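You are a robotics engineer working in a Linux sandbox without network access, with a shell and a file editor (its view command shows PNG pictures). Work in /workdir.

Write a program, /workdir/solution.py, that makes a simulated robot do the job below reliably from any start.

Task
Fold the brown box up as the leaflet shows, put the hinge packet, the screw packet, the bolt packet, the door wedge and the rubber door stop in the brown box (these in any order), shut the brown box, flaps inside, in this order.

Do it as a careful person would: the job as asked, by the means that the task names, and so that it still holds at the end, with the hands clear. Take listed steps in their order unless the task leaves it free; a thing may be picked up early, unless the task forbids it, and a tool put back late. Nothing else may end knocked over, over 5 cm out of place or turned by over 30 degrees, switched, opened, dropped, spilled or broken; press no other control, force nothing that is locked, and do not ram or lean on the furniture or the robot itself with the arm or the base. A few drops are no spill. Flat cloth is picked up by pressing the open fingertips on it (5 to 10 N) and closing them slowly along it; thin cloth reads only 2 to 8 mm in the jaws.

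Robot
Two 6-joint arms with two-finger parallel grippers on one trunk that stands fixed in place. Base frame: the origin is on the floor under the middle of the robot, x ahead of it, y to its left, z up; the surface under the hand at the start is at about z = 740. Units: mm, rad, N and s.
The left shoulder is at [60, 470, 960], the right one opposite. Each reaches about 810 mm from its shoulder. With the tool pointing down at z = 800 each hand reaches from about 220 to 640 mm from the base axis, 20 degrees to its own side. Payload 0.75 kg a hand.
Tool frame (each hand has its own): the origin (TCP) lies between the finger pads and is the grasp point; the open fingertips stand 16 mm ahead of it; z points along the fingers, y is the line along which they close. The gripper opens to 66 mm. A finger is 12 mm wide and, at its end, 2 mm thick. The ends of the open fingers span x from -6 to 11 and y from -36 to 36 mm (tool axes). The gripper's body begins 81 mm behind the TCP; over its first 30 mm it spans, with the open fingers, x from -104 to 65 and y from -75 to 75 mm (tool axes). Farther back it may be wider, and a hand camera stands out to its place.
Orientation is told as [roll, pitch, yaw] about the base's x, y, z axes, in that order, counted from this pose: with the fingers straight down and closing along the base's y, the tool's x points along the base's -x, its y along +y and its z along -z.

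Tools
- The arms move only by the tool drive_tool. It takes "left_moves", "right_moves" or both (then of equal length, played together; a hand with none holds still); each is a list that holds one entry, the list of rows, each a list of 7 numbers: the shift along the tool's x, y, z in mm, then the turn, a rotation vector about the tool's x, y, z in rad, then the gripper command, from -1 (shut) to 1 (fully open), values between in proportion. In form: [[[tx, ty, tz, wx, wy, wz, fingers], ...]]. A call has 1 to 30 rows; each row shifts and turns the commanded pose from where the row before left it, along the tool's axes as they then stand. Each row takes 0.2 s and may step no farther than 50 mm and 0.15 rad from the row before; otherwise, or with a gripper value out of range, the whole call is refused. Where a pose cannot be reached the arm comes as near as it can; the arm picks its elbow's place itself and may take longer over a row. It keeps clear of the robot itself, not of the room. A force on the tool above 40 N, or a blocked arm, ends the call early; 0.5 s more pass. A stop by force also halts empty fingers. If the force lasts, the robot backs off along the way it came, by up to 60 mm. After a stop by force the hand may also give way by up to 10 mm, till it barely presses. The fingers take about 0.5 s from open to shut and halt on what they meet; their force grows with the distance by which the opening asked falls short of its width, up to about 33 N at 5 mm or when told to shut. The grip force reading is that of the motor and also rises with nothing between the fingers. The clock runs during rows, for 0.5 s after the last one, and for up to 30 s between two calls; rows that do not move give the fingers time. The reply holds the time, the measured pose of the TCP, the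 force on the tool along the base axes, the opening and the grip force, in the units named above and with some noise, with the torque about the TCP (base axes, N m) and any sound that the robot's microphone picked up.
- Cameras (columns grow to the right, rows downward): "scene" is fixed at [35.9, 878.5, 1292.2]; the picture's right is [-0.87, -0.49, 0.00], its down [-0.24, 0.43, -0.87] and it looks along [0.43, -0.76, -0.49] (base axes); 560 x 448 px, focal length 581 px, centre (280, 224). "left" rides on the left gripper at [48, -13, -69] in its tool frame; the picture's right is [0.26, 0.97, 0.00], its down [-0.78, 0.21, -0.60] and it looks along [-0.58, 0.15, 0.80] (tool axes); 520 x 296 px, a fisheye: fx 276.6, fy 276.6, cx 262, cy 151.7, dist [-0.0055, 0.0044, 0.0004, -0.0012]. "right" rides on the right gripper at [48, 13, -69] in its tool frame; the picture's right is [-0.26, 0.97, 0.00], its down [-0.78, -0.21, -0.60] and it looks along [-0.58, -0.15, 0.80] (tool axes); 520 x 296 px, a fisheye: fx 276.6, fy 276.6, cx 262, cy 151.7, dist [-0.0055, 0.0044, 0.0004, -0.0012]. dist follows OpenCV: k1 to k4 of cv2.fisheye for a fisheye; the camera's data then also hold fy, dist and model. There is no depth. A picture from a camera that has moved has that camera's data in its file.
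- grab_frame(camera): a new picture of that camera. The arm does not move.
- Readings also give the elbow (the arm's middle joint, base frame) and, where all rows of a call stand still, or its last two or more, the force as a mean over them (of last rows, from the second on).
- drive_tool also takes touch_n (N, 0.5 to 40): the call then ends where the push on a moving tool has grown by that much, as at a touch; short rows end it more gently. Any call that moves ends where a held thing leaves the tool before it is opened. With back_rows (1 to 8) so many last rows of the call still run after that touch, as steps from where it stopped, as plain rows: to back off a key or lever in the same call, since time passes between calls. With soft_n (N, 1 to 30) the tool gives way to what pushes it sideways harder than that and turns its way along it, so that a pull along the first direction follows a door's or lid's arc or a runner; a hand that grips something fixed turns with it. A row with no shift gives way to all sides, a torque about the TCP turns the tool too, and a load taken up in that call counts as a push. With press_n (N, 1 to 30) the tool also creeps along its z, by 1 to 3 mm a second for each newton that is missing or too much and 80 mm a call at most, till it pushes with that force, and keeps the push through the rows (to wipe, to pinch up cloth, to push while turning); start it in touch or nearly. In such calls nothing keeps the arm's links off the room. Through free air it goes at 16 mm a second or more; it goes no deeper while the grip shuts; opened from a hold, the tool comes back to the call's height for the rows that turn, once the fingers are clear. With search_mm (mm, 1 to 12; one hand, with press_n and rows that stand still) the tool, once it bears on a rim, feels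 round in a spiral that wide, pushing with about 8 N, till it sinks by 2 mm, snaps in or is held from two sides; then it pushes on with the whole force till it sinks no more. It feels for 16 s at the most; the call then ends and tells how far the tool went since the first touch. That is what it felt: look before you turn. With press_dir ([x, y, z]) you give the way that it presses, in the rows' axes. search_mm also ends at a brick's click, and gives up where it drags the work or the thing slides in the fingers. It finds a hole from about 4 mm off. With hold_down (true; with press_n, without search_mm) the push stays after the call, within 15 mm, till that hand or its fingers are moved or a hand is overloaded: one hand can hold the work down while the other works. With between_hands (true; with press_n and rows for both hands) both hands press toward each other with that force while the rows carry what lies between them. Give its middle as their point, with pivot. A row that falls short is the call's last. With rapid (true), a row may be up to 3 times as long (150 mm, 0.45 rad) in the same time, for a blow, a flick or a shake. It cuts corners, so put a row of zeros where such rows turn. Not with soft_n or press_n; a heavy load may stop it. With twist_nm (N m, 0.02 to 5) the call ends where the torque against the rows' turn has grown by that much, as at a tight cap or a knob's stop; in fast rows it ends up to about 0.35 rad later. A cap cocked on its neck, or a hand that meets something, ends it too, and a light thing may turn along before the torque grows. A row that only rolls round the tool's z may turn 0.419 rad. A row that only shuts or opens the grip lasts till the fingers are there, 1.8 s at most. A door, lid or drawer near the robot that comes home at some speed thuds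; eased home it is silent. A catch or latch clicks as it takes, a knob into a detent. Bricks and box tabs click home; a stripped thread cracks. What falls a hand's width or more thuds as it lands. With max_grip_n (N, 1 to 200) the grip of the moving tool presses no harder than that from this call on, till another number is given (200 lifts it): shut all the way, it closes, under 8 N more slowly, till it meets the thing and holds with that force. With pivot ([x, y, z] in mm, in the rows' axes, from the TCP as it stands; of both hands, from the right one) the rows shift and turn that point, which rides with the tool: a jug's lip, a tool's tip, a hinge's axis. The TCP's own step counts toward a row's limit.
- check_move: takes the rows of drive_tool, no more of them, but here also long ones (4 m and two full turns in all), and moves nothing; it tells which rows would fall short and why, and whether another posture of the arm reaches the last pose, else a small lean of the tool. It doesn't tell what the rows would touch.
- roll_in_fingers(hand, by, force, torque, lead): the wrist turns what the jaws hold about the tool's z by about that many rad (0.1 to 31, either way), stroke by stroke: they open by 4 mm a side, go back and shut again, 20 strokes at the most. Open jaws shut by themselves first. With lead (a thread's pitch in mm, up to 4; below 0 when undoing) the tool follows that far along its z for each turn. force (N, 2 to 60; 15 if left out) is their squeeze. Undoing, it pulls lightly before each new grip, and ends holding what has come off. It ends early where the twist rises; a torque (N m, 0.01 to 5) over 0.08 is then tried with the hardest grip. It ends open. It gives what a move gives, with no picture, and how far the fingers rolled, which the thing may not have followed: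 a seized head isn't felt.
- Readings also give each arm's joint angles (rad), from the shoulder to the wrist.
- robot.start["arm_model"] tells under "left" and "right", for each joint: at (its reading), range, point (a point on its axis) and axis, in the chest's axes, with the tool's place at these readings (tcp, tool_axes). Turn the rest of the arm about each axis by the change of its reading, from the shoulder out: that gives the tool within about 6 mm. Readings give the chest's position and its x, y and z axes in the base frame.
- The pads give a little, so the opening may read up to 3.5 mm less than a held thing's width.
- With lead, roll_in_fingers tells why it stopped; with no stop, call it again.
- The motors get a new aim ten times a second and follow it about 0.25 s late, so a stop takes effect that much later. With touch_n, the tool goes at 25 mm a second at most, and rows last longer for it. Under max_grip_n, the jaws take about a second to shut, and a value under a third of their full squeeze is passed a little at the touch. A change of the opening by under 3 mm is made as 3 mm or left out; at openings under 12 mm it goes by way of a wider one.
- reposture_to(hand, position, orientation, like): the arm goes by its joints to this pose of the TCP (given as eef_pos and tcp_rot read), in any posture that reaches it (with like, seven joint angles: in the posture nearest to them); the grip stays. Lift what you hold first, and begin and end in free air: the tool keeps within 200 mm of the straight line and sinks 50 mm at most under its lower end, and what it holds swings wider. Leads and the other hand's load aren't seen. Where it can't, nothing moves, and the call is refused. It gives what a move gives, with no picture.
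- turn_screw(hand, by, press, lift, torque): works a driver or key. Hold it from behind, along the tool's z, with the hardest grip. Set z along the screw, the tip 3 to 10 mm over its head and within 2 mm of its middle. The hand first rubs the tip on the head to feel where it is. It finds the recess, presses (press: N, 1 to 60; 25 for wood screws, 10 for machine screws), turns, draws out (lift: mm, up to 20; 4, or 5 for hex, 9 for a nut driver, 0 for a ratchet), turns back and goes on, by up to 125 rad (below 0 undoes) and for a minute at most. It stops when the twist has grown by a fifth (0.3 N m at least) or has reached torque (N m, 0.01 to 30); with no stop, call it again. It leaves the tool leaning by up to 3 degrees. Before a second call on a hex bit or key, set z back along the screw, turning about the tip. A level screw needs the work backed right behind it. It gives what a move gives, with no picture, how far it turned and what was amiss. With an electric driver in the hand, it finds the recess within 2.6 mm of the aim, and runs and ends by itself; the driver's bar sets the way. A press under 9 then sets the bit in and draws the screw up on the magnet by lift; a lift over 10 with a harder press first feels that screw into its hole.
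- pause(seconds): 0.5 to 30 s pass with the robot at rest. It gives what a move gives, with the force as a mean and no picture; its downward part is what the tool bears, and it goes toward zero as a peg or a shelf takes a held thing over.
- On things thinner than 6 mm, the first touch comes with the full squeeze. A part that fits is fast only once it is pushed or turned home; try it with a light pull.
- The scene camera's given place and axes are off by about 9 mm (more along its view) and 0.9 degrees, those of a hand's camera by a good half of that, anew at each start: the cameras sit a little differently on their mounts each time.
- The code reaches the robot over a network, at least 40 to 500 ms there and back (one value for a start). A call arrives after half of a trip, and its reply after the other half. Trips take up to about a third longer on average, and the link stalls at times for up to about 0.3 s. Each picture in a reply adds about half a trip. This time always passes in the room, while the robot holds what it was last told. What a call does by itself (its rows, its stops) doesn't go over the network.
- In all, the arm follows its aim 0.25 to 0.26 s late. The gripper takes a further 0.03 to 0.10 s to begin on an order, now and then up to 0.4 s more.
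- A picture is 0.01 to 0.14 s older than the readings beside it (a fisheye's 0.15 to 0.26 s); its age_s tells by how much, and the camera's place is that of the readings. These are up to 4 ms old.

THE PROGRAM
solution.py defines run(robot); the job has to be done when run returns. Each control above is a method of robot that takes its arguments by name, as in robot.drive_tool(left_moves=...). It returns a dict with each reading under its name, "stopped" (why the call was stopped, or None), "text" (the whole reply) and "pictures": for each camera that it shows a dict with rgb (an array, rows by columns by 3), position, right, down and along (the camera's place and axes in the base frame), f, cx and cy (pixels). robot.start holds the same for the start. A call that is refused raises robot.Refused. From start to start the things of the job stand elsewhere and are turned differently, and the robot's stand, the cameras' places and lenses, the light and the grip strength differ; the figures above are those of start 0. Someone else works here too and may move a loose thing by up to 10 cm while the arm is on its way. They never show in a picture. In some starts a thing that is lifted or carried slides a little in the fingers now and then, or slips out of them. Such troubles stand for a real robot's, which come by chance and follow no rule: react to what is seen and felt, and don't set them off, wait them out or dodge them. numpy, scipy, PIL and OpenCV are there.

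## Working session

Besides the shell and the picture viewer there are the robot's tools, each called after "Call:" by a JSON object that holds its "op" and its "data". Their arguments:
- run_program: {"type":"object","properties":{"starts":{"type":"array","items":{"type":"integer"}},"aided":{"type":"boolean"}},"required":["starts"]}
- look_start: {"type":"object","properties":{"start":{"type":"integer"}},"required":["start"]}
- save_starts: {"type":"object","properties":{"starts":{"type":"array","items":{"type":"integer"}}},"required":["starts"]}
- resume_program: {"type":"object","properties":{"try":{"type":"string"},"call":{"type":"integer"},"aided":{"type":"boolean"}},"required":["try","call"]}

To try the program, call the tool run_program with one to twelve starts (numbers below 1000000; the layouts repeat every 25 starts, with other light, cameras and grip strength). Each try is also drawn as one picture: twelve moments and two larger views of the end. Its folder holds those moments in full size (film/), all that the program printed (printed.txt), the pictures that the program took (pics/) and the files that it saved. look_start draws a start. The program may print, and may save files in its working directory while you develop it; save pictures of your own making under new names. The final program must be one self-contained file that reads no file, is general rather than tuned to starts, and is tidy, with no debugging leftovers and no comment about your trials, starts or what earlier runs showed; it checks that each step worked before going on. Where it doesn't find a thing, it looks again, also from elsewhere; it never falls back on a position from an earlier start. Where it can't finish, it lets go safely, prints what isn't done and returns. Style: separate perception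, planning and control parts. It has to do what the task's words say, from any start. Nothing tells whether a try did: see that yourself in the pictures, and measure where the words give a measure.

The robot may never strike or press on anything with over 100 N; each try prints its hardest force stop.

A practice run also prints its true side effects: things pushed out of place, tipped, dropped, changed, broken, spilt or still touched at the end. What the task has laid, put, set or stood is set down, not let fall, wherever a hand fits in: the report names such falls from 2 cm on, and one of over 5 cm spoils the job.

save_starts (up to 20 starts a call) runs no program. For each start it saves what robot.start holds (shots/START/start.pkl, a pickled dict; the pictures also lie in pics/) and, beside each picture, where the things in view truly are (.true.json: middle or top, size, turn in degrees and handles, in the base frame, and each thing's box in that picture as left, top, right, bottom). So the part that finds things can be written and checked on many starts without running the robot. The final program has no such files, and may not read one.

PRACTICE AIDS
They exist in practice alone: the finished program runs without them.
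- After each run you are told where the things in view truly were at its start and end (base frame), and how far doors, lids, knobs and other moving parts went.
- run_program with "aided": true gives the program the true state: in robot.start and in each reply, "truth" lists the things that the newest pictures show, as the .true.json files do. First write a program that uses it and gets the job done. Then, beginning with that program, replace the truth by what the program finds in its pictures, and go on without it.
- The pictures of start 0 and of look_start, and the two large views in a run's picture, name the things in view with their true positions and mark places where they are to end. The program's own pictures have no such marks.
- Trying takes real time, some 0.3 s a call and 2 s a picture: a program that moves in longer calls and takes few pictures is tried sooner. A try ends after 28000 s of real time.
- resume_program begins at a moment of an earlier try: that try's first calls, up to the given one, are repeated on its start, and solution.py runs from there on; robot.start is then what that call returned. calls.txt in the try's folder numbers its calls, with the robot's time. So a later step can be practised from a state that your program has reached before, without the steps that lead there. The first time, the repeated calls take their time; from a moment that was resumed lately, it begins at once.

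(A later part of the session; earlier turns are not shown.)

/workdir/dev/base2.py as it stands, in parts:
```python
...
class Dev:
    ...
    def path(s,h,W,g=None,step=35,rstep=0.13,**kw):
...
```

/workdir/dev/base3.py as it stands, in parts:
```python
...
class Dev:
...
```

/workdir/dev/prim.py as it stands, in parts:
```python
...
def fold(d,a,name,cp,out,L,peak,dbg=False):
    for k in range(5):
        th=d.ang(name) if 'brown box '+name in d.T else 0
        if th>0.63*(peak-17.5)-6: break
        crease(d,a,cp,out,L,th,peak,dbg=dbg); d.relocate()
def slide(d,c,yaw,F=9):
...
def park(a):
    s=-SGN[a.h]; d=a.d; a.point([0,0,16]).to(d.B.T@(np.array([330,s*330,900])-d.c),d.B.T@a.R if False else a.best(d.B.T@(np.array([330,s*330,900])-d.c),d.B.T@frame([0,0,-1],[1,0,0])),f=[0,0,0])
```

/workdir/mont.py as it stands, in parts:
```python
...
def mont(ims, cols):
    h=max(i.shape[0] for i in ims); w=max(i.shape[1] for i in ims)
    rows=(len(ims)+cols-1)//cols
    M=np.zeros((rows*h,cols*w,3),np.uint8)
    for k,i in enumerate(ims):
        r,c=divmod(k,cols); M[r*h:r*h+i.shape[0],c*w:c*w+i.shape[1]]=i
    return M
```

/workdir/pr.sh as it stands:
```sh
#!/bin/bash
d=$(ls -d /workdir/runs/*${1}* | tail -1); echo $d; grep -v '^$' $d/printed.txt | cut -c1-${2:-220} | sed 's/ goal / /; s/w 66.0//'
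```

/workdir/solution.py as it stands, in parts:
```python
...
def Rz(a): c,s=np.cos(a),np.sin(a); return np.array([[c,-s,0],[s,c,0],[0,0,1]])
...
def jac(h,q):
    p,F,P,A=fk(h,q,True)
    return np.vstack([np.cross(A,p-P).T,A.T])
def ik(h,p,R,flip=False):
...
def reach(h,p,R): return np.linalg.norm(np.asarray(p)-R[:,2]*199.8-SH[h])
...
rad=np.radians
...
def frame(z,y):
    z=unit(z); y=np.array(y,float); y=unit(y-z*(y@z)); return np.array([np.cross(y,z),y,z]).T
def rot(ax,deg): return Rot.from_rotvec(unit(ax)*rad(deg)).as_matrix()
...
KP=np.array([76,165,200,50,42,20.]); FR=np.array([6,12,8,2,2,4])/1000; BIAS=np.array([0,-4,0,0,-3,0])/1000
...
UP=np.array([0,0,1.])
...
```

```bash
cd /workdir; ./pr.sh "" 170 | tail -22; cat > /tmp/t.py <<'E'
exec(open('/workdir/solution.py').read())
h='left';B=Rz(rad(-178));c=np.array([431,63,740.]);out=np.array([-1.,0,0]);ax=np.cross(out,UP)
for sg in (1,-1):
  R=frame(-UP+np.tan(rad(24))*ax,out*sg)
  for al in (0,12,24,38):
    Rw=B@rot(ax,al)@R; p=c+B@np.array([-92,-40,2])-Rw@np.array([0,-sg*28,16]); q=ik(h,p,Rw); print(sg,al,np.degrees(q),reach(h,p,Rw), np.round(np.linalg.inv(jac(h,q)[:3]@np.diag(1/KP)@jac(h,q)[:3].T/1000),2).diagonal())
E
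python3 /tmp/t.py
```

```text
      left {'right side': 73.5} [([423.0, 64.0, 741.0], -178.0, 0)]
l t 48.2 [ 86.4 -40.    2. ] at [ 87.6 -44.   -0.2] F [ 9.6 -9.6 26.4] w 12.9 0.0
      left {'right side': 128.7} [([424.0, 64.0, 741.0], -178.0, 0)]
l t 52.8 [ 86.4 -40.   62. ] at [ 83.8 -39.7  58.9] F [ 0.9  0.4 -3.9]  0.0
      left {'right side': 74.7} [([431.0, 63.0, 742.0], -179.0, 0)]
crease [-106.5  -40.     0. ] th0 0.1 d 12.8 tilt 24 stick [24.  30.3 59.2] go []
l t 57.0 [-92.8 -40.    2. ] at [-93.9 -44.    2.3] F [ 15.4 -10.5  26.1] w 63.9 0.0
l t 58.3 [-92.8 -40.    2. ] at [-97.9 -43.7   1.6] F [-7.   2.6 18.1] w 55.0 10.8
l t 61.3 [-92.8 -40.    2. ] at [-96.  -43.5   1.3] F [-8.   4.4 12.3] w 53.1 7.2
      left {'left side': 29.6} [([434.0, 64.0, 741.0], -179.0, 0)]
l t 63.9 [-92.8 -40.   62. ] at [-91.5 -40.5  55.1] F [-0.6  0.1 -3.5] w 65.5 0.0
      left {'left side': 9.8} [([431.0, 62.0, 741.0], -179.0, 0)]
crease [-106.5  -40.     0. ] th0 9.8 d 13.3 tilt 24 stick [38.  57.9 55.4] go []
l t 66.9 [-92.3 -40.    2. ] at [-93.5 -42.6   1.8] F [ 9.1 -5.6 24. ] w 63.9 0.0
l t 68.4 [-92.3 -40.    2. ] at [-95.3 -42.2   1.7] F [-0.3 -0.3 19.1] w 56.4 5.3
l t 72.3 [-92.3 -40.    2. ] at [-95.6 -43.    2.6] F [-5.5  4.3 11.8] w 49.0 4.1
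      left {'left side': 53.6} [([429.0, 63.0, 741.0], -178.0, 0)]
l t 73.9 [-92.3 -40.   62. ] at [-90.3 -43.8   0.6] F [-2.5 -0.4  6.2] w 52.4 0.0 ('left hand out of reach, approached as far as the arm can', "row 3 (row 3: the arm can'
STOP None
      left {'left side': 23.7} [([427.0, 63.0, 741.0], -178.0, 0)]
      right {'left side': 23.7} [([427.0, 63.0, 741.0], -178.0, 0)]
      scene {'left side': 23.7} [([427.0, 63.0, 741.0], -178.0, 0)]
1 0 [ 29.5  58.5  56.5  25.2  54.7 -71.4] 559.262619616774 [0.8 0.6 0.7]
1 12 [ 31.9  51.1  71.4  23.   36.4 -74.8] 524.2075775521438 [0.9 0.7 0.8]
1 24 [ 34.5  46.4  82.9  19.2  18.7 -75.1] 491.05112341756296 [1.2 0.9 0.9]
1 38 [  37.9   44.    93.2 -110.3    3.    50.8] 457.4560242136677 [2.4 1.6 1.3]
-1 0 [ 29.5  58.5  56.5  25.2  54.7 108.6] 559.262619616774 [0.8 0.6 0.7]
-1 12 [ 31.9  51.1  71.4  23.   36.4 105.2] 524.2075775521438 [0.9 0.7 0.8]
-1 24 [ 34.5  46.4  82.9  19.2  18.7 104.9] 491.05112341756296 [1.2 0.9 0.9]
-1 38 [  37.9   44.    93.2 -110.3    3.  -129.2] 457.4560242136677 [2.4 1.6 1.3]
```

```bash
cd /workdir; cat > dev/lay.py <<'E'
import json,glob,numpy as np,cv2,sys
sys.path.insert(0,'/workdir'); from mont import mont
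half=[(0,-181),(102,-181),(104.6,-137),(144,-137),(154,-117),(154.8,78),(153,112),(143,132),(112,137),(122,146),(142,179),(142,260),(103,275),(97,283),(86,322),(0,322)]
OUT=np.array(half+[(-x,y) for x,y in half[::-1]],float)
ims=[];LAY={}
for s in range(25):
    T={}
    for f in glob.glob(f'/workdir/shots/{s}/pics/*.true.json'):
        for t in json.load(open(f))['things']: T[t['name']]=t
    LAY[s]=T
    im=np.full((260,380,3),255,np.uint8); k=0.3
    px=lambda P:np.int32(np.c_[190-np.array(P)[:,1]*k,260-(np.array(P)[:,0]-60)*k])
    for x in range(100,900,100): cv2.polylines(im,[px([(x,-630),(x,630)])],0,(225,225,225))
    for y in range(-600,700,100): cv2.polylines(im,[px([(60,y),(930,y)])],0,(225,225,225) if y else (150,150,150))
    def R(a): a=np.radians(a); return np.array([[np.cos(a),-np.sin(a)],[np.sin(a),np.cos(a)]])
    b=T['brown box']; cv2.fillPoly(im,[px(OUT@R(b['yaw']).T+b['centre'][:2])],(140,190,230))
    cv2.polylines(im,[px(np.array([(-107,-81),(107,-81),(107,81),(-107,81)])@R(b['yaw']).T+b['centre'][:2])],1,(0,60,120))
    for n,col in (('hinge packet',(255,0,0)),('screw packet',(0,200,220)),('bolt packet',(0,160,0)),('door wedge',(0,100,255)),('rubber door stop',(0,0,0)),('box leaflet',(200,0,200))):
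        if n in T:
            t=T[n]; P=np.array([(-1,-1),(1,-1),(1,1),(-1,1)])*np.array(t['size'][:2])/2@R(t['yaw']).T+t['centre'][:2]
            (cv2.polylines(im,[px(P)],1,col) if 'leaf' in n else cv2.fillPoly(im,[px(P)],col))
    cv2.putText(im,f"{s} {b['centre'][0]:.0f},{b['centre'][1]:.0f} {b['yaw']%360:.0f}",(3,255),0,.5,(0,0,255),1); cv2.rectangle(im,(0,0),(379,259),(0,0,0)); ims.append(im)
    if 'box leaflet' in T and s<3: print(T['box leaflet'])
cv2.imwrite('/workdir/v/a.png',mont(ims,5))
import pickle; pickle.dump(LAY,open('/workdir/dev/lay.pkl','wb'))
E
python3 dev/lay.py
```

```text
(no output)
```

View /workdir/v/a.png

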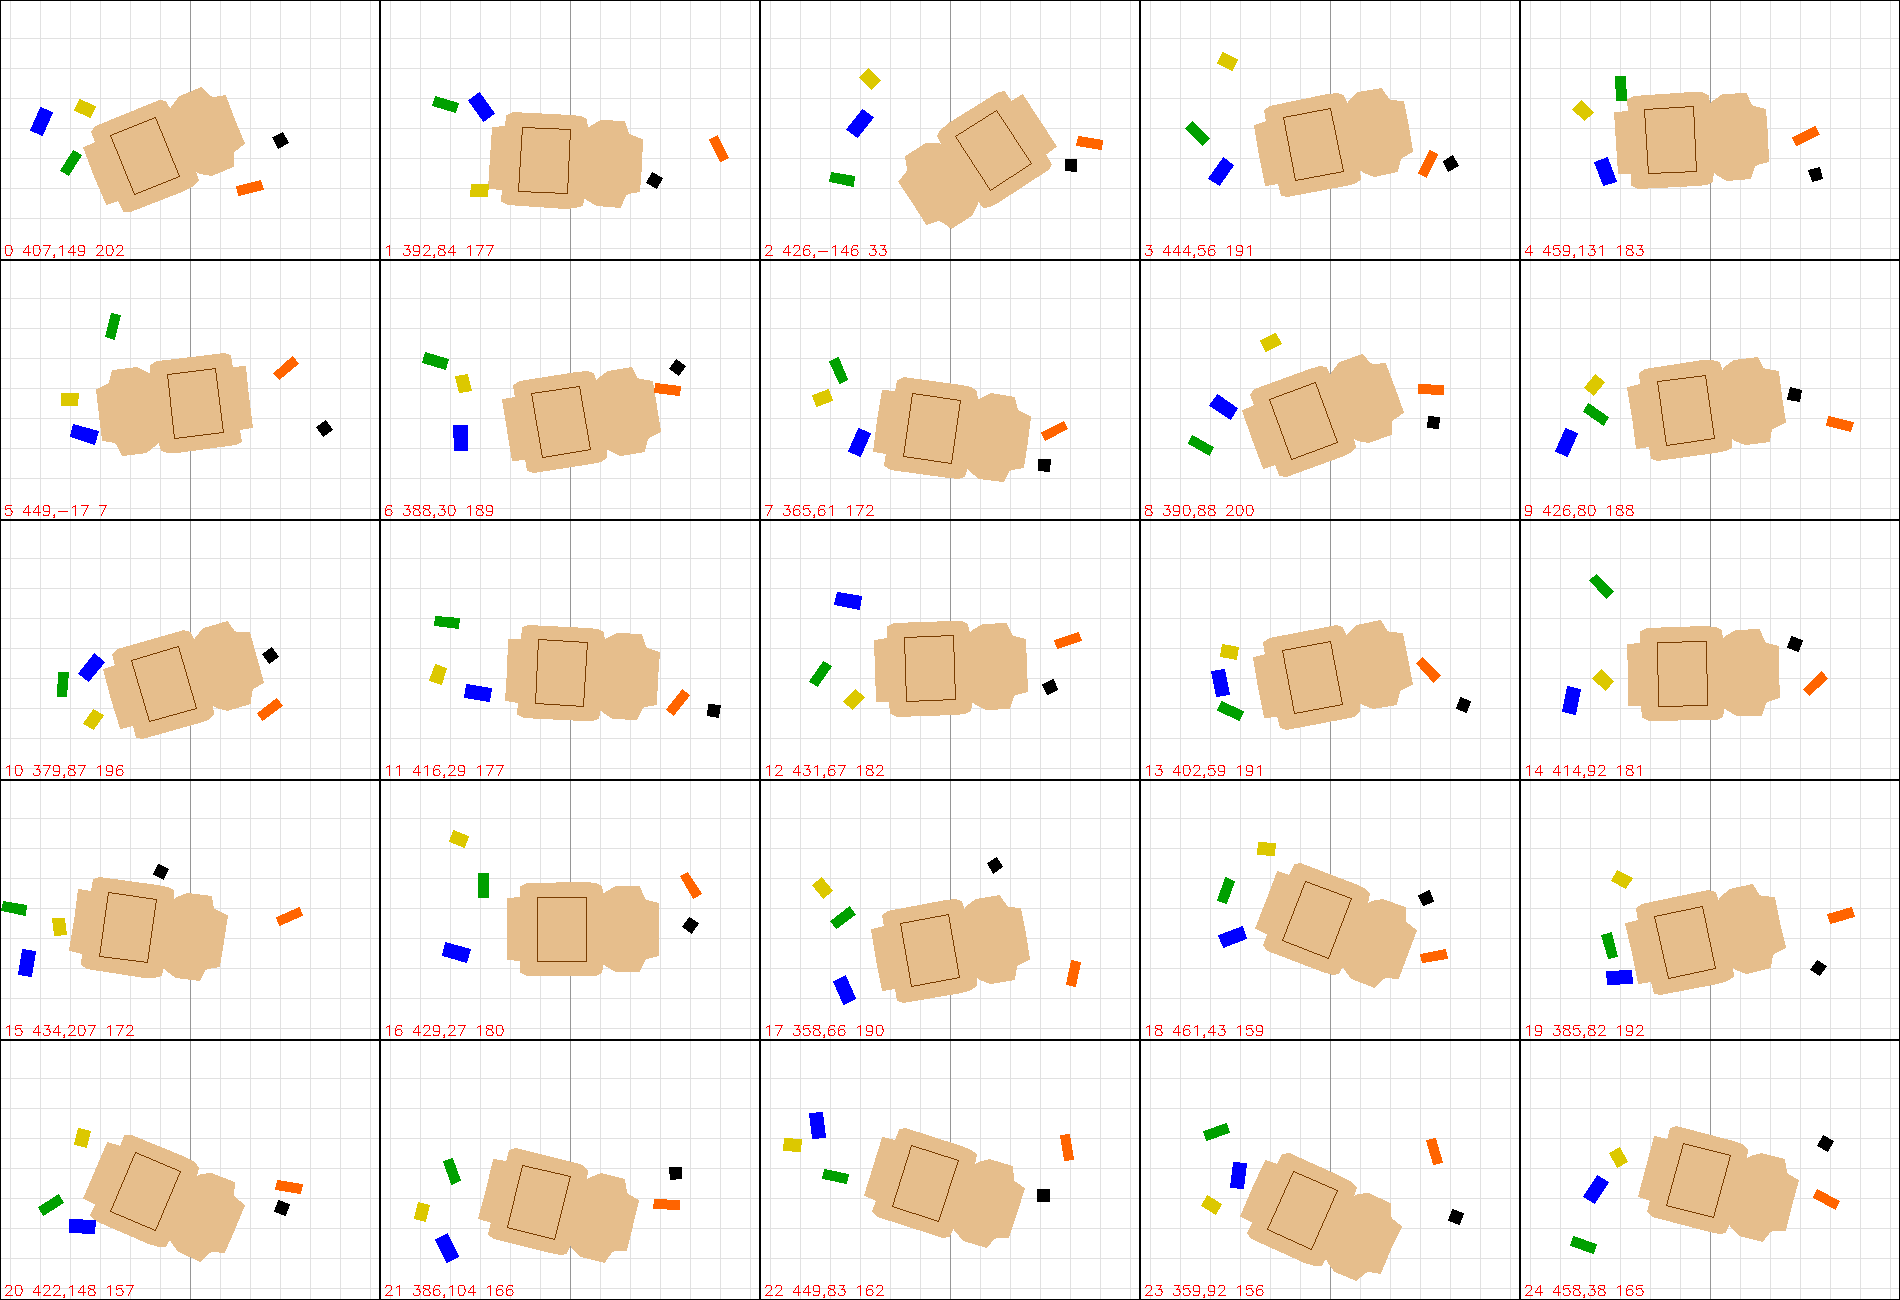

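```bash
cd /workdir; cat > pq.sh <<'E'
#!/bin/bash
/workdir/pr.sh "$1" 260 | awk '/^[lr] t/{last=$0; next} {if(last!=""){print substr(last,1,(last ~ /stopped|reach/)?260:100)}; last=""; print}' | sed "s/'//g"
E
chmod +x pq.sh; sed -i 's/lim=575/lim=585/' dev/prim.py
cat > dev/e11.py <<'E'
def run(robot):
    d=Dev(robot,(431.3,67.2),-177.77); a=d.L; b=d.R
    slide(d,(412,70),180); park(b); d.run()
    fold(d,a,'right side',[106.55,-40,0],[1,0,0],48.2,130)
    slide(d,(375,85),182); park(b); d.run()
    fold(d,a,'left side',[-106.55,-60,0],[-1,0,0],48.2,130,dbg=True)
    slide(d,(400,50),180);park(a); d.run('scene','right')
    fold(d,b,'right lid wing',[102,230,0],[1,0,0],40.3,172,dbg=True)
    fold(d,b,'left lid wing',[-102,240,0],[-1,0,0],40.3,172,dbg=True)
    fold(d,b,'lid flap',[0,282.7,0],[0,1,0],39.3,172,dbg=True)
    park(b); d.run('scene')
    print('\n'*2000)
E
cat dev/kin.py dev/base3.py dev/prim.py dev/e11.py > solution.py
```

```text
(no output)
```

Call:
{"op": "run_program", "data": {"starts": [12], "aided": true}}

```text
start 12: the program ran to its end; ended at 294 s after 139 calls; force stops 0; side effects: none; picture: runs/021_start12/film.png
truly, at the start (base frame, mm): brown box middle [431.0, 67.0, 741.0], turned -178.0 degrees; hinge packet middle [657.0, 339.0, 749.0], turned -101.0 degrees; brown box inside top [431.0, 65.0, 743.0], turned -178.0 degrees; screw packet middle [329.0, 320.0, 750.0], turned 136.0 degrees; bolt packet middle [414.0, 432.0, 749.0], turned 146.0 degrees; door wedge middle [525.0, -393.0, 750.0], turned -71.0 degrees; rubber door stop middle [370.0, -334.0, 750.0], turned -156.0 degrees; brown box right back ear middle [305.0, -43.0, 741.0], turned to 0.0 degrees (shut 90.0, open 0.0); brown box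 right lid wing middle [319.0, -147.0, 741.0], turned to 0.0 degrees (shut 90.0, open 0.0); brown box back wall middle [436.0, -38.0, 741.0], turned to -0.0 degrees (shut 90.0, open 0.0); brown box wall top middle [426.0, 200.0, 741.0], turned to -0.0 degrees (shut 90.0, open 0.0); brown box front wall middle [427.0, 173.0, 741.0], turned to -0.0 degrees (shut 90.0, open 0.0); brown box inner wall middle [425.0, 227.0, 741.0], turned to -0.0 degrees (shut 90.0, open 0.0); brown box lid middle [439.0, -139.0, 741.0], turned to 0.0 degrees (shut 90.0, open 0.0); brown box right front ear middle [297.0, 169.0, 741.0], turned to -0.0 degrees (shut 90.0, open 0.0); brown box right side middle [301.0, 62.0, 741.0], turned to 0.0 degrees (shut 90.0, open 0.0)
truly, at the end (base frame, mm): brown box middle [391.0, 87.0, 742.0], turned 179.0 degrees; hinge packet middle [657.0, 339.0, 749.0], turned -101.0 degrees; brown box inside top [391.0, 85.0, 743.0], turned 179.0 degrees; screw packet middle [329.0, 320.0, 750.0], turned 136.0 degrees; bolt packet middle [414.0, 432.0, 749.0], turned 146.0 degrees; door wedge middle [525.0, -393.0, 750.0], turned -71.0 degrees; rubber door stop middle [370.0, -334.0, 750.0], turned -156.0 degrees; brown box inner wall middle [394.0, 247.0, 742.0], turned to 0.0 degrees (shut 90.0, open 0.0); brown box lid flap middle [386.0, -194.0, 761.0], turned to 95.7 degrees (shut 90.0, open 0.0); brown box right front ear middle [278.0, 196.0, 764.0], turned to -1.0 degrees (shut 90.0, open 0.0); brown box wall top middle [393.0, 220.0, 741.0], turned to 0.0 degrees (shut 90.0, open 0.0); brown box front wall middle [393.0, 193.0, 742.0], turned to -0.0 degrees (shut 90.0, open 0.0); brown box right lid wing middle [287.0, -121.0, 760.0], turned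 to 95.7 degrees (shut 90.0, open 0.0); brown box left front ear middle [510.0, 192.0, 763.0], turned to 0.1 degrees (shut 90.0, open 0.0); brown box lid middle [387.0, -119.0, 741.0], turned to 0.0 degrees (shut 90.0, open 0.0); brown box right side middle [277.0, 89.0, 764.0], turned to 71.2 degrees (shut 90.0, open 0.0)
truly, parts that move: brown box right back ear turns from 90 (shut) to 0 (open) degrees: 0 at the start, -1.3 to 0.2 on the way, -1 at the end; brown box right lid wing turns from 90 (shut) to 0 (open) degrees: 0 at the start, 0 to 169.4 on the way, 95.7 at the end; brown box back wall turns from 90 (shut) to 0 (open) degrees: -0 at the start, -0.1 to 0.1 on the way, -0 at the end; brown box wall top turns from 90 (shut) to 0 (open) degrees: -0 at the start, -0 to -0 on the way, 0 at the end; brown box front wall turns from 90 (shut) to 0 (open) degrees: -0 at the start, -0 to 0.3 on the way, -0 at the end; brown box inner wall turns from 90 (shut) to 0 (open) degrees: -0 at the start, -0 to -0 on the way, 0 at the end; brown box lid turns from 90 (shut) to 0 (open) degrees: 0 at the start, -0.1 to 0.1 on the way, 0 at the end; brown box right front ear turns from 90 (shut) to 0 (open) degrees: -0 at the start, -1.3 to 0.2 on the way, -1 at the end
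2.0, 'right lid wing': 95.7, 'left lid wing': 97.5} [([390.0, 83.0, 742.0], 179.0, 0)]
r t 289.6 [ -0.  236.4  62. ] at [  2.5 235.7  61.6] F [-0.2  0.9 -3.7] w 66.0 0.1
      right {'lid flap': 95.7, 'right lid wing': 95.7, 'left lid wing': 97.5} [([391.0, 87.0, 742.0], 179.0, 0)]
r t 293.2 [ 53.7 418.  160. ] at [ 54.2 417.2 160.7] F [-4.  -3.5 -0.3] w 66.0 0.1
      scene {'lid flap': 95.7, 'right lid wing': 95.7, 'right side': 71.2, 'left lid wing': 97.5} [([391.0, 87.0, 742.0], 179.0, 0)]
```

```bash
cd /workdir; ./pq.sh
```

```text
/workdir/runs/021_start12
r t 8.1 [  0.  170.  122.5] at [  2.5 168.4 118.6] F [ 0.2  0.9 -3.4]  0.0
      left {} [([416.0, 69.0, 742.0], -179.0, 0)]
r t 10.7 [ 93.  397.4 160. ] at [ 94.5 393.4 161.3] F [-3.7 -2.7 -0.2]  0.0
crease [106.5 -40.    0. ] th0 0 d 12.8 tilt 0 stick [24.  30.2 59.2] go []
l t 20.2 [ 92.8 -40.   62. ] at [ 89.  -41.3  62.9] F [-3.9  6.1 -2.1]  0.2
      left {right side: 11.6} [([419.0, 67.0, 741.0], -178.0, 0)]
crease [106.5 -40.    0. ] th0 11.6 d 13.5 tilt 0 stick [38.  59.9 55. ] go []
l t 30.8 [ 92. -40.  62.] at [ 91.3 -40.2  61.8] F [-4.   6.  -2.8] w 65.8 0.0
      left {right side: 30.3} [([422.0, 66.0, 741.0], -178.0, 0)]
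crease [106.5 -40.    0. ] th0 30.3 d 18.7 tilt 0 stick [28.5 72.1 51.6] go [[ 38.  130.   14.8]]
l t 47.1 [ 86.9 -40.   62. ] at [ 87.4 -41.4  60.8] F [ 0.9 -0.2 -3.7]  0.1
      left {right side: 72.5} [([431.0, 66.0, 742.0], -179.0, 0)]
r t 55.2 [  0.  170.  122.5] at [  1.3 169.5 121.6] F [ 0.7  0.3 -3.1]  0.1
      left {right side: 72.1} [([390.0, 82.0, 742.0], -178.0, 0)]
r t 57.8 [ 74.3 409.7 160. ] at [ 73.6 404.6 162. ] F [-5.3 -2.9 -1.2]  0.1
crease [-106.5  -60.     0. ] th0 0 d 12.8 tilt 0 stick [24.  30.2 59.2] go []
l t 65.0 [-92.8 -60.    2. ] at [-95.3 -61.3   0.9] F [-6.8  5.7 12.3] w 55.2 7.3
      left {left side: 31.8} [([392.0, 82.0, 741.0], -178.0, 0)]
l t 67.6 [-92.8 -60.   62. ] at [-93.7 -60.6  57.4] F [ 0.   0.6 -2.7] w 65.1 0.1
      left {left side: 10.5} [([389.0, 81.0, 742.0], -178.0, 0)]
crease [-106.5  -60.     0. ] th0 10.5 d 13.4 tilt 0 stick [38.  58.7 55.3] go []
l t 76.1 [-92.2 -60.    2. ] at [-94.1 -60.9   0. ] F [-6.4  4.7 10.2] w 46.9 2.5
      left {left side: 51.7} [([386.0, 81.0, 741.0], -176.0, 0)]
l t 78.9 [-92.2 -60.   62. ] at [-92.7 -59.   61.3] F [ 6.6 -6.   0.3]  0.0
      left {left side: 24.5} [([382.0, 80.0, 742.0], -176.0, 0)]
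crease [-106.5  -60.     0. ] th0 24.5 d 16.6 tilt 0 stick [38.  76.8 50.6] go []
l t 87.6 [-89. -60.   2.] at [-89.8 -59.5  -0.2] F [-4.9  3.3 10.5] w 41.2 4.7
      left {left side: 72.4} [([378.0, 79.0, 741.0], -174.0, 0)]
l t 90.4 [-89. -60.  62.] at [-90.5 -61.   62.5] F [ 6.3 -5.5  1.1] w 65.8 0.0
      left {left side: 36.8} [([374.0, 79.0, 742.0], -174.0, 0)]
crease [-106.5  -60.     0. ] th0 36.8 d 21.6 tilt 0 stick [ 9.5 51.8 57.6] go [[ 38. 130.  17.]]
l t 96.0 [-84. -60.   2.] at [-82.5 -60.3   0.4] F [-3.8  3.3 13.6] w 49.0 1.5
      left {left side: 55.6} [([375.0, 79.0, 741.0], -174.0, 0)]
l t 102.0 [-84. -60.   2.] at [-87.6 -59.1   1.4] F [-5.6  5.8 14.2] w 13.8 0.7
      left {left side: 120.8, right side: 71.8} [([373.0, 79.0, 741.0], -174.0, 0)]
l t 106.7 [-84. -60.  62.] at [-85.  -60.9  58.1] F [-0.6  0.6 -3.1] w 65.8 0.1
      left {left side: 65.0} [([367.0, 74.0, 742.0], -173.0, 0)]
r t 114.7 [ -0.  170.  122.5] at [  1.3 167.9 121.2] F [ 0.4 -0.6 -2.8]  0.0
      left {left side: 64.7, right side: 71.6} [([396.0, 56.0, 742.0], -179.0, 0)]
l t 117.0 [  61.2 -275.1  160. ] at [  58.  -272.8  162.2] F [-4.1  2.9 -0.6] w 65.8 0.1
      scene {} [([396.0, 56.0, 742.0], -179.0, 0)]
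      right {} [([396.0, 56.0, 742.0], -179.0, 0)]
crease [102. 230.   0.] th0 0.6 d 20.7 tilt 0 stick [24.  36.7 58. ] go []
r t 124.2 [ 80.3 230.    2. ] at [ 79.  227.7   5.3] F [ 6.1  6.9 27.7] w 53.6 6.9
      right {right lid wing: 38.6, right side: 71.6} [([395.0, 56.0, 742.0], -179.0, 0)]
r t 126.8 [ 80.3 230.   62. ] at [ 79.8 225.2  62. ] F [-3.9 -3.1 -2.9] w 65.8 0.1
      right {right lid wing: 14.6, right side: 71.6} [([397.0, 57.0, 742.0], -178.0, 0)]
crease [102. 230.   0.] th0 14.6 d 21.6 tilt 0 stick [38.  73.6 49.8] go []
r t 134.5 [ 79.4 230.    2. ] at [ 78.6 229.5   5.2] F [ 6.6  8.1 26.8] w 46.0 7.0
      right {right lid wing: 79.7, right side: 71.6} [([397.0, 57.0, 742.0], -178.0, 0)]
r t 137.3 [ 79.4 230.   62. ] at [ 80.6 228.9  62.6] F [-5.2 -4.  -1.9]  0.0
      right {right lid wing: 39.4, right side: 71.6} [([399.0, 60.0, 742.0], -178.0, 0)]
crease [102. 230.   0.] th0 39.4 d 29.0 tilt 0 stick [ 4.8 48.7 58.7] go [[ 38. 132.  22.]]
r t 142.9 [ 72. 230.   2.] at [ 68.5 228.9   6.4] F [ 2.9  3.9 21.5] w 50.6 1.4
      right {right lid wing: 59.9, right side: 71.6} [([399.0, 60.0, 742.0], -178.0, 0)]
r t 149.5 [ 72. 230.   2.] at [ 70.5 228.4   5.2] F [ 7.7  6.6 27.5] w 19.1 0.0
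      right {right lid wing: 138.7} [([399.0, 60.0, 742.0], -178.0, 0)]
r t 154.1 [ 72. 230.  62.] at [ 71.4 228.5  61.8] F [-0.6 -0.6 -3.2] w 65.8 0.1
      right {right lid wing: 79.8} [([396.0, 60.0, 742.0], -179.0, 0)]
crease [102. 230.   0.] th0 79.8 d 46.3 tilt 0 stick [ 0.  79.8 54.8] go [[ 11.9 172.   19. ]]
r t 166.7 [ 54.7 230.    2. ] at [ 57.6 229.3   6.3] F [ 0.2  0.5 19.3] w 18.4 0.0
      right {right lid wing: 169.4} [([396.0, 60.0, 742.0], -179.0, 0)]
r t 173.1 [ 54.7 230.   62. ] at [ 54.7 227.6  60.7] F [ 0.8 -0.  -3.6]  0.1
      right {right lid wing: 96.0} [([398.0, 61.0, 742.0], -179.0, 0)]
crease [-102.  240.    0.] th0 0.6 d 20.7 tilt 0 stick [24.  36.7 58. ] go []
r t 180.8 [-80.3 240.    2. ] at [-81.5 241.3   6.5] F [-3.6  0.1 18.8] w 57.5 7.6
      right {left lid wing: 41.2, right lid wing: 95.9} [([400.0, 60.0, 742.0], -179.0, 0)]
r t 183.4 [-80.3 240.   62. ] at [-79.  238.5  57.7] F [ 0.1 -0.6 -3.3]  0.0
      right {left lid wing: 16.2, right lid wing: 95.9} [([396.0, 62.0, 742.0], -179.0, 0)]
crease [-102.  240.    0.] th0 16.2 d 21.9 tilt 0 stick [38.  75.9 49.1] go []
r t 191.8 [-79.1 240.    2. ] at [-79.5 236.9   5.6] F [-5.9 -2.3 11.7] w 42.3 4.7
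      right {left lid wing: 75.7, right lid wing: 95.8} [([397.0, 63.0, 742.0], -180.0, 0)]
r t 194.7 [-79.1 240.   62. ] at [-76.  238.2  63.5] F [ 7.9  5.  -0.3] w 65.8 0.1
      right {left lid wing: 38.1, right lid wing: 95.8} [([393.0, 63.0, 742.0], -180.0, 0)]
crease [-102.  240.    0.] th0 38.1 d 28.4 tilt 0 stick [ 4.8 47.2 58.9] go [[ 38.  132.   21.6]]
r t 200.4 [-72.6 240.    2. ] at [-70.1 238.2   6.3] F [-0.9  0.7 20.7] w 55.4 6.0
      right {left lid wing: 54.2, right lid wing: 95.8} [([395.0, 63.0, 742.0], -180.0, 0)]
r t 207.5 [-72.6 240.    2. ] at [-73.4 237.4   6.3] F [-2.9  0.  17.7] w 19.6 0.0
      right {left lid wing: 136.1, right lid wing: 95.8} [([395.0, 63.0, 742.0], -180.0, 0)]
r t 212.1 [-72.6 240.   62. ] at [-70.7 237.1  59.2] F [-0.7  0.6 -3. ]  0.1
      right {left lid wing: 76.0, right lid wing: 95.8} [([389.0, 65.0, 742.0], 179.0, 0)]
crease [-102.  240.    0.] th0 76.0 d 46.3 tilt 0 stick [ 0.  76.  57.4] go [[ 11.9 172.   19. ]]
r t 225.4 [-54.7 240.    2. ] at [-55.1 236.2   6.5] F [ 3.6  2.4 21.8] w 17.5 0.1
      right {left lid wing: 171.8, right lid wing: 95.8} [([390.0, 65.0, 742.0], 179.0, 0)]
r t 231.8 [-54.7 240.   62. ] at [-51.2 239.6  62.1] F [-0.8 -0.1 -2.5]  0.0
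      right {left lid wing: 97.6, right lid wing: 95.7} [([386.0, 65.0, 742.0], 178.0, 0)]
crease [  0.  282.7   0. ] th0 0.6 d 21.7 tilt 0 stick [24.  37.6 57.8] go []
r t 241.0 [ -0. 260.   2.] at [  2.7 257.7   6.4] F [ 9.8  8.8 30. ] w 57.7 11.0
      right {lid flap: 42.4, right lid wing: 95.7, left lid wing: 97.6} [([387.0, 63.0, 742.0], 178.0, 0)]
r t 243.6 [ -0. 260.  62.] at [  1.  258.2  62.1] F [-4.  -4.1 -2.2]  0.0
      right {lid flap: 17.5, right lid wing: 95.7, left lid wing: 97.6} [([388.0, 66.0, 742.0], 179.0, 0)]
crease [  0.  282.7   0. ] th0 17.5 d 23.1 tilt 0 stick [38.  79.5 47.7] go []
r t 251.7 [  0.  258.6   2. ] at [ -0.9 259.7   6. ] F [ 8.6 11.3 29.6] w 47.1 6.6
      right {lid flap: 73.5, left lid wing: 97.6, right lid wing: 95.7} [([388.0, 64.0, 742.0], 179.0, 0)]
r t 254.5 [  0.  258.6  62. ] at [ -0.8 258.   63.3] F [-5.  -5.2 -2. ] w 65.8 0.0
      right {lid flap: 36.4, left lid wing: 97.6, right lid wing: 95.7} [([389.0, 74.0, 742.0], 179.0, 0)]
crease [  0.  282.7   0. ] th0 36.4 d 28.5 tilt 0 stick [ 9.5 55.  56.5] go [[ 38.  132.   21.7]]
r t 260.6 [ -0.  253.2   2. ] at [ -0.3 251.7   6.1] F [ 5.7  5.9 26. ] w 49.7 3.5
      right {lid flap: 60.0, left lid wing: 97.5, right lid wing: 95.7} [([389.0, 72.0, 742.0], 179.0, 0)]
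r t 266.7 [ -0.  253.2   2. ] at [ -0.8 255.1   5. ] F [10.  14.6 30.3] w 18.9 0.0
      right {lid flap: 128.1, left lid wing: 97.5, right lid wing: 95.7} [([389.0, 72.0, 741.0], 179.0, 0)]
r t 271.2 [ -0.  253.2  62. ] at [  1.3 252.3  58.7] F [-0.7  0.5 -3.6] w 65.5 0.1
      right {lid flap: 70.6, left lid wing: 97.5, right lid wing: 95.7} [([390.0, 83.0, 742.0], 179.0, 0)]
crease [  0.  282.7   0. ] th0 70.6 d 45.3 tilt 0 stick [ 0.  70.6 59.7] go [[ 11.9 172.   18.6]]
r t 283.2 [ -0.  236.4   2. ] at [  3.8 234.6   6.4] F [ 1.4 -0.4 21.9] w 16.1 0.2
      right {lid flap: 172.0, right lid wing: 95.7, left lid wing: 97.5} [([390.0, 83.0, 742.0], 179.0, 0)]
r t 289.6 [ -0.  236.4  62. ] at [  2.5 235.7  61.6] F [-0.2  0.9 -3.7]  0.1
      right {lid flap: 95.7, right lid wing: 95.7, left lid wing: 97.5} [([391.0, 87.0, 742.0], 179.0, 0)]
r t 293.2 [ 53.7 418.  160. ] at [ 54.2 417.2 160.7] F [-4.  -3.5 -0.3]  0.1
      scene {lid flap: 95.7, right lid wing: 95.7, right side: 71.2, left lid wing: 97.5} [([391.0, 87.0, 742.0], 179.0, 0)]
```

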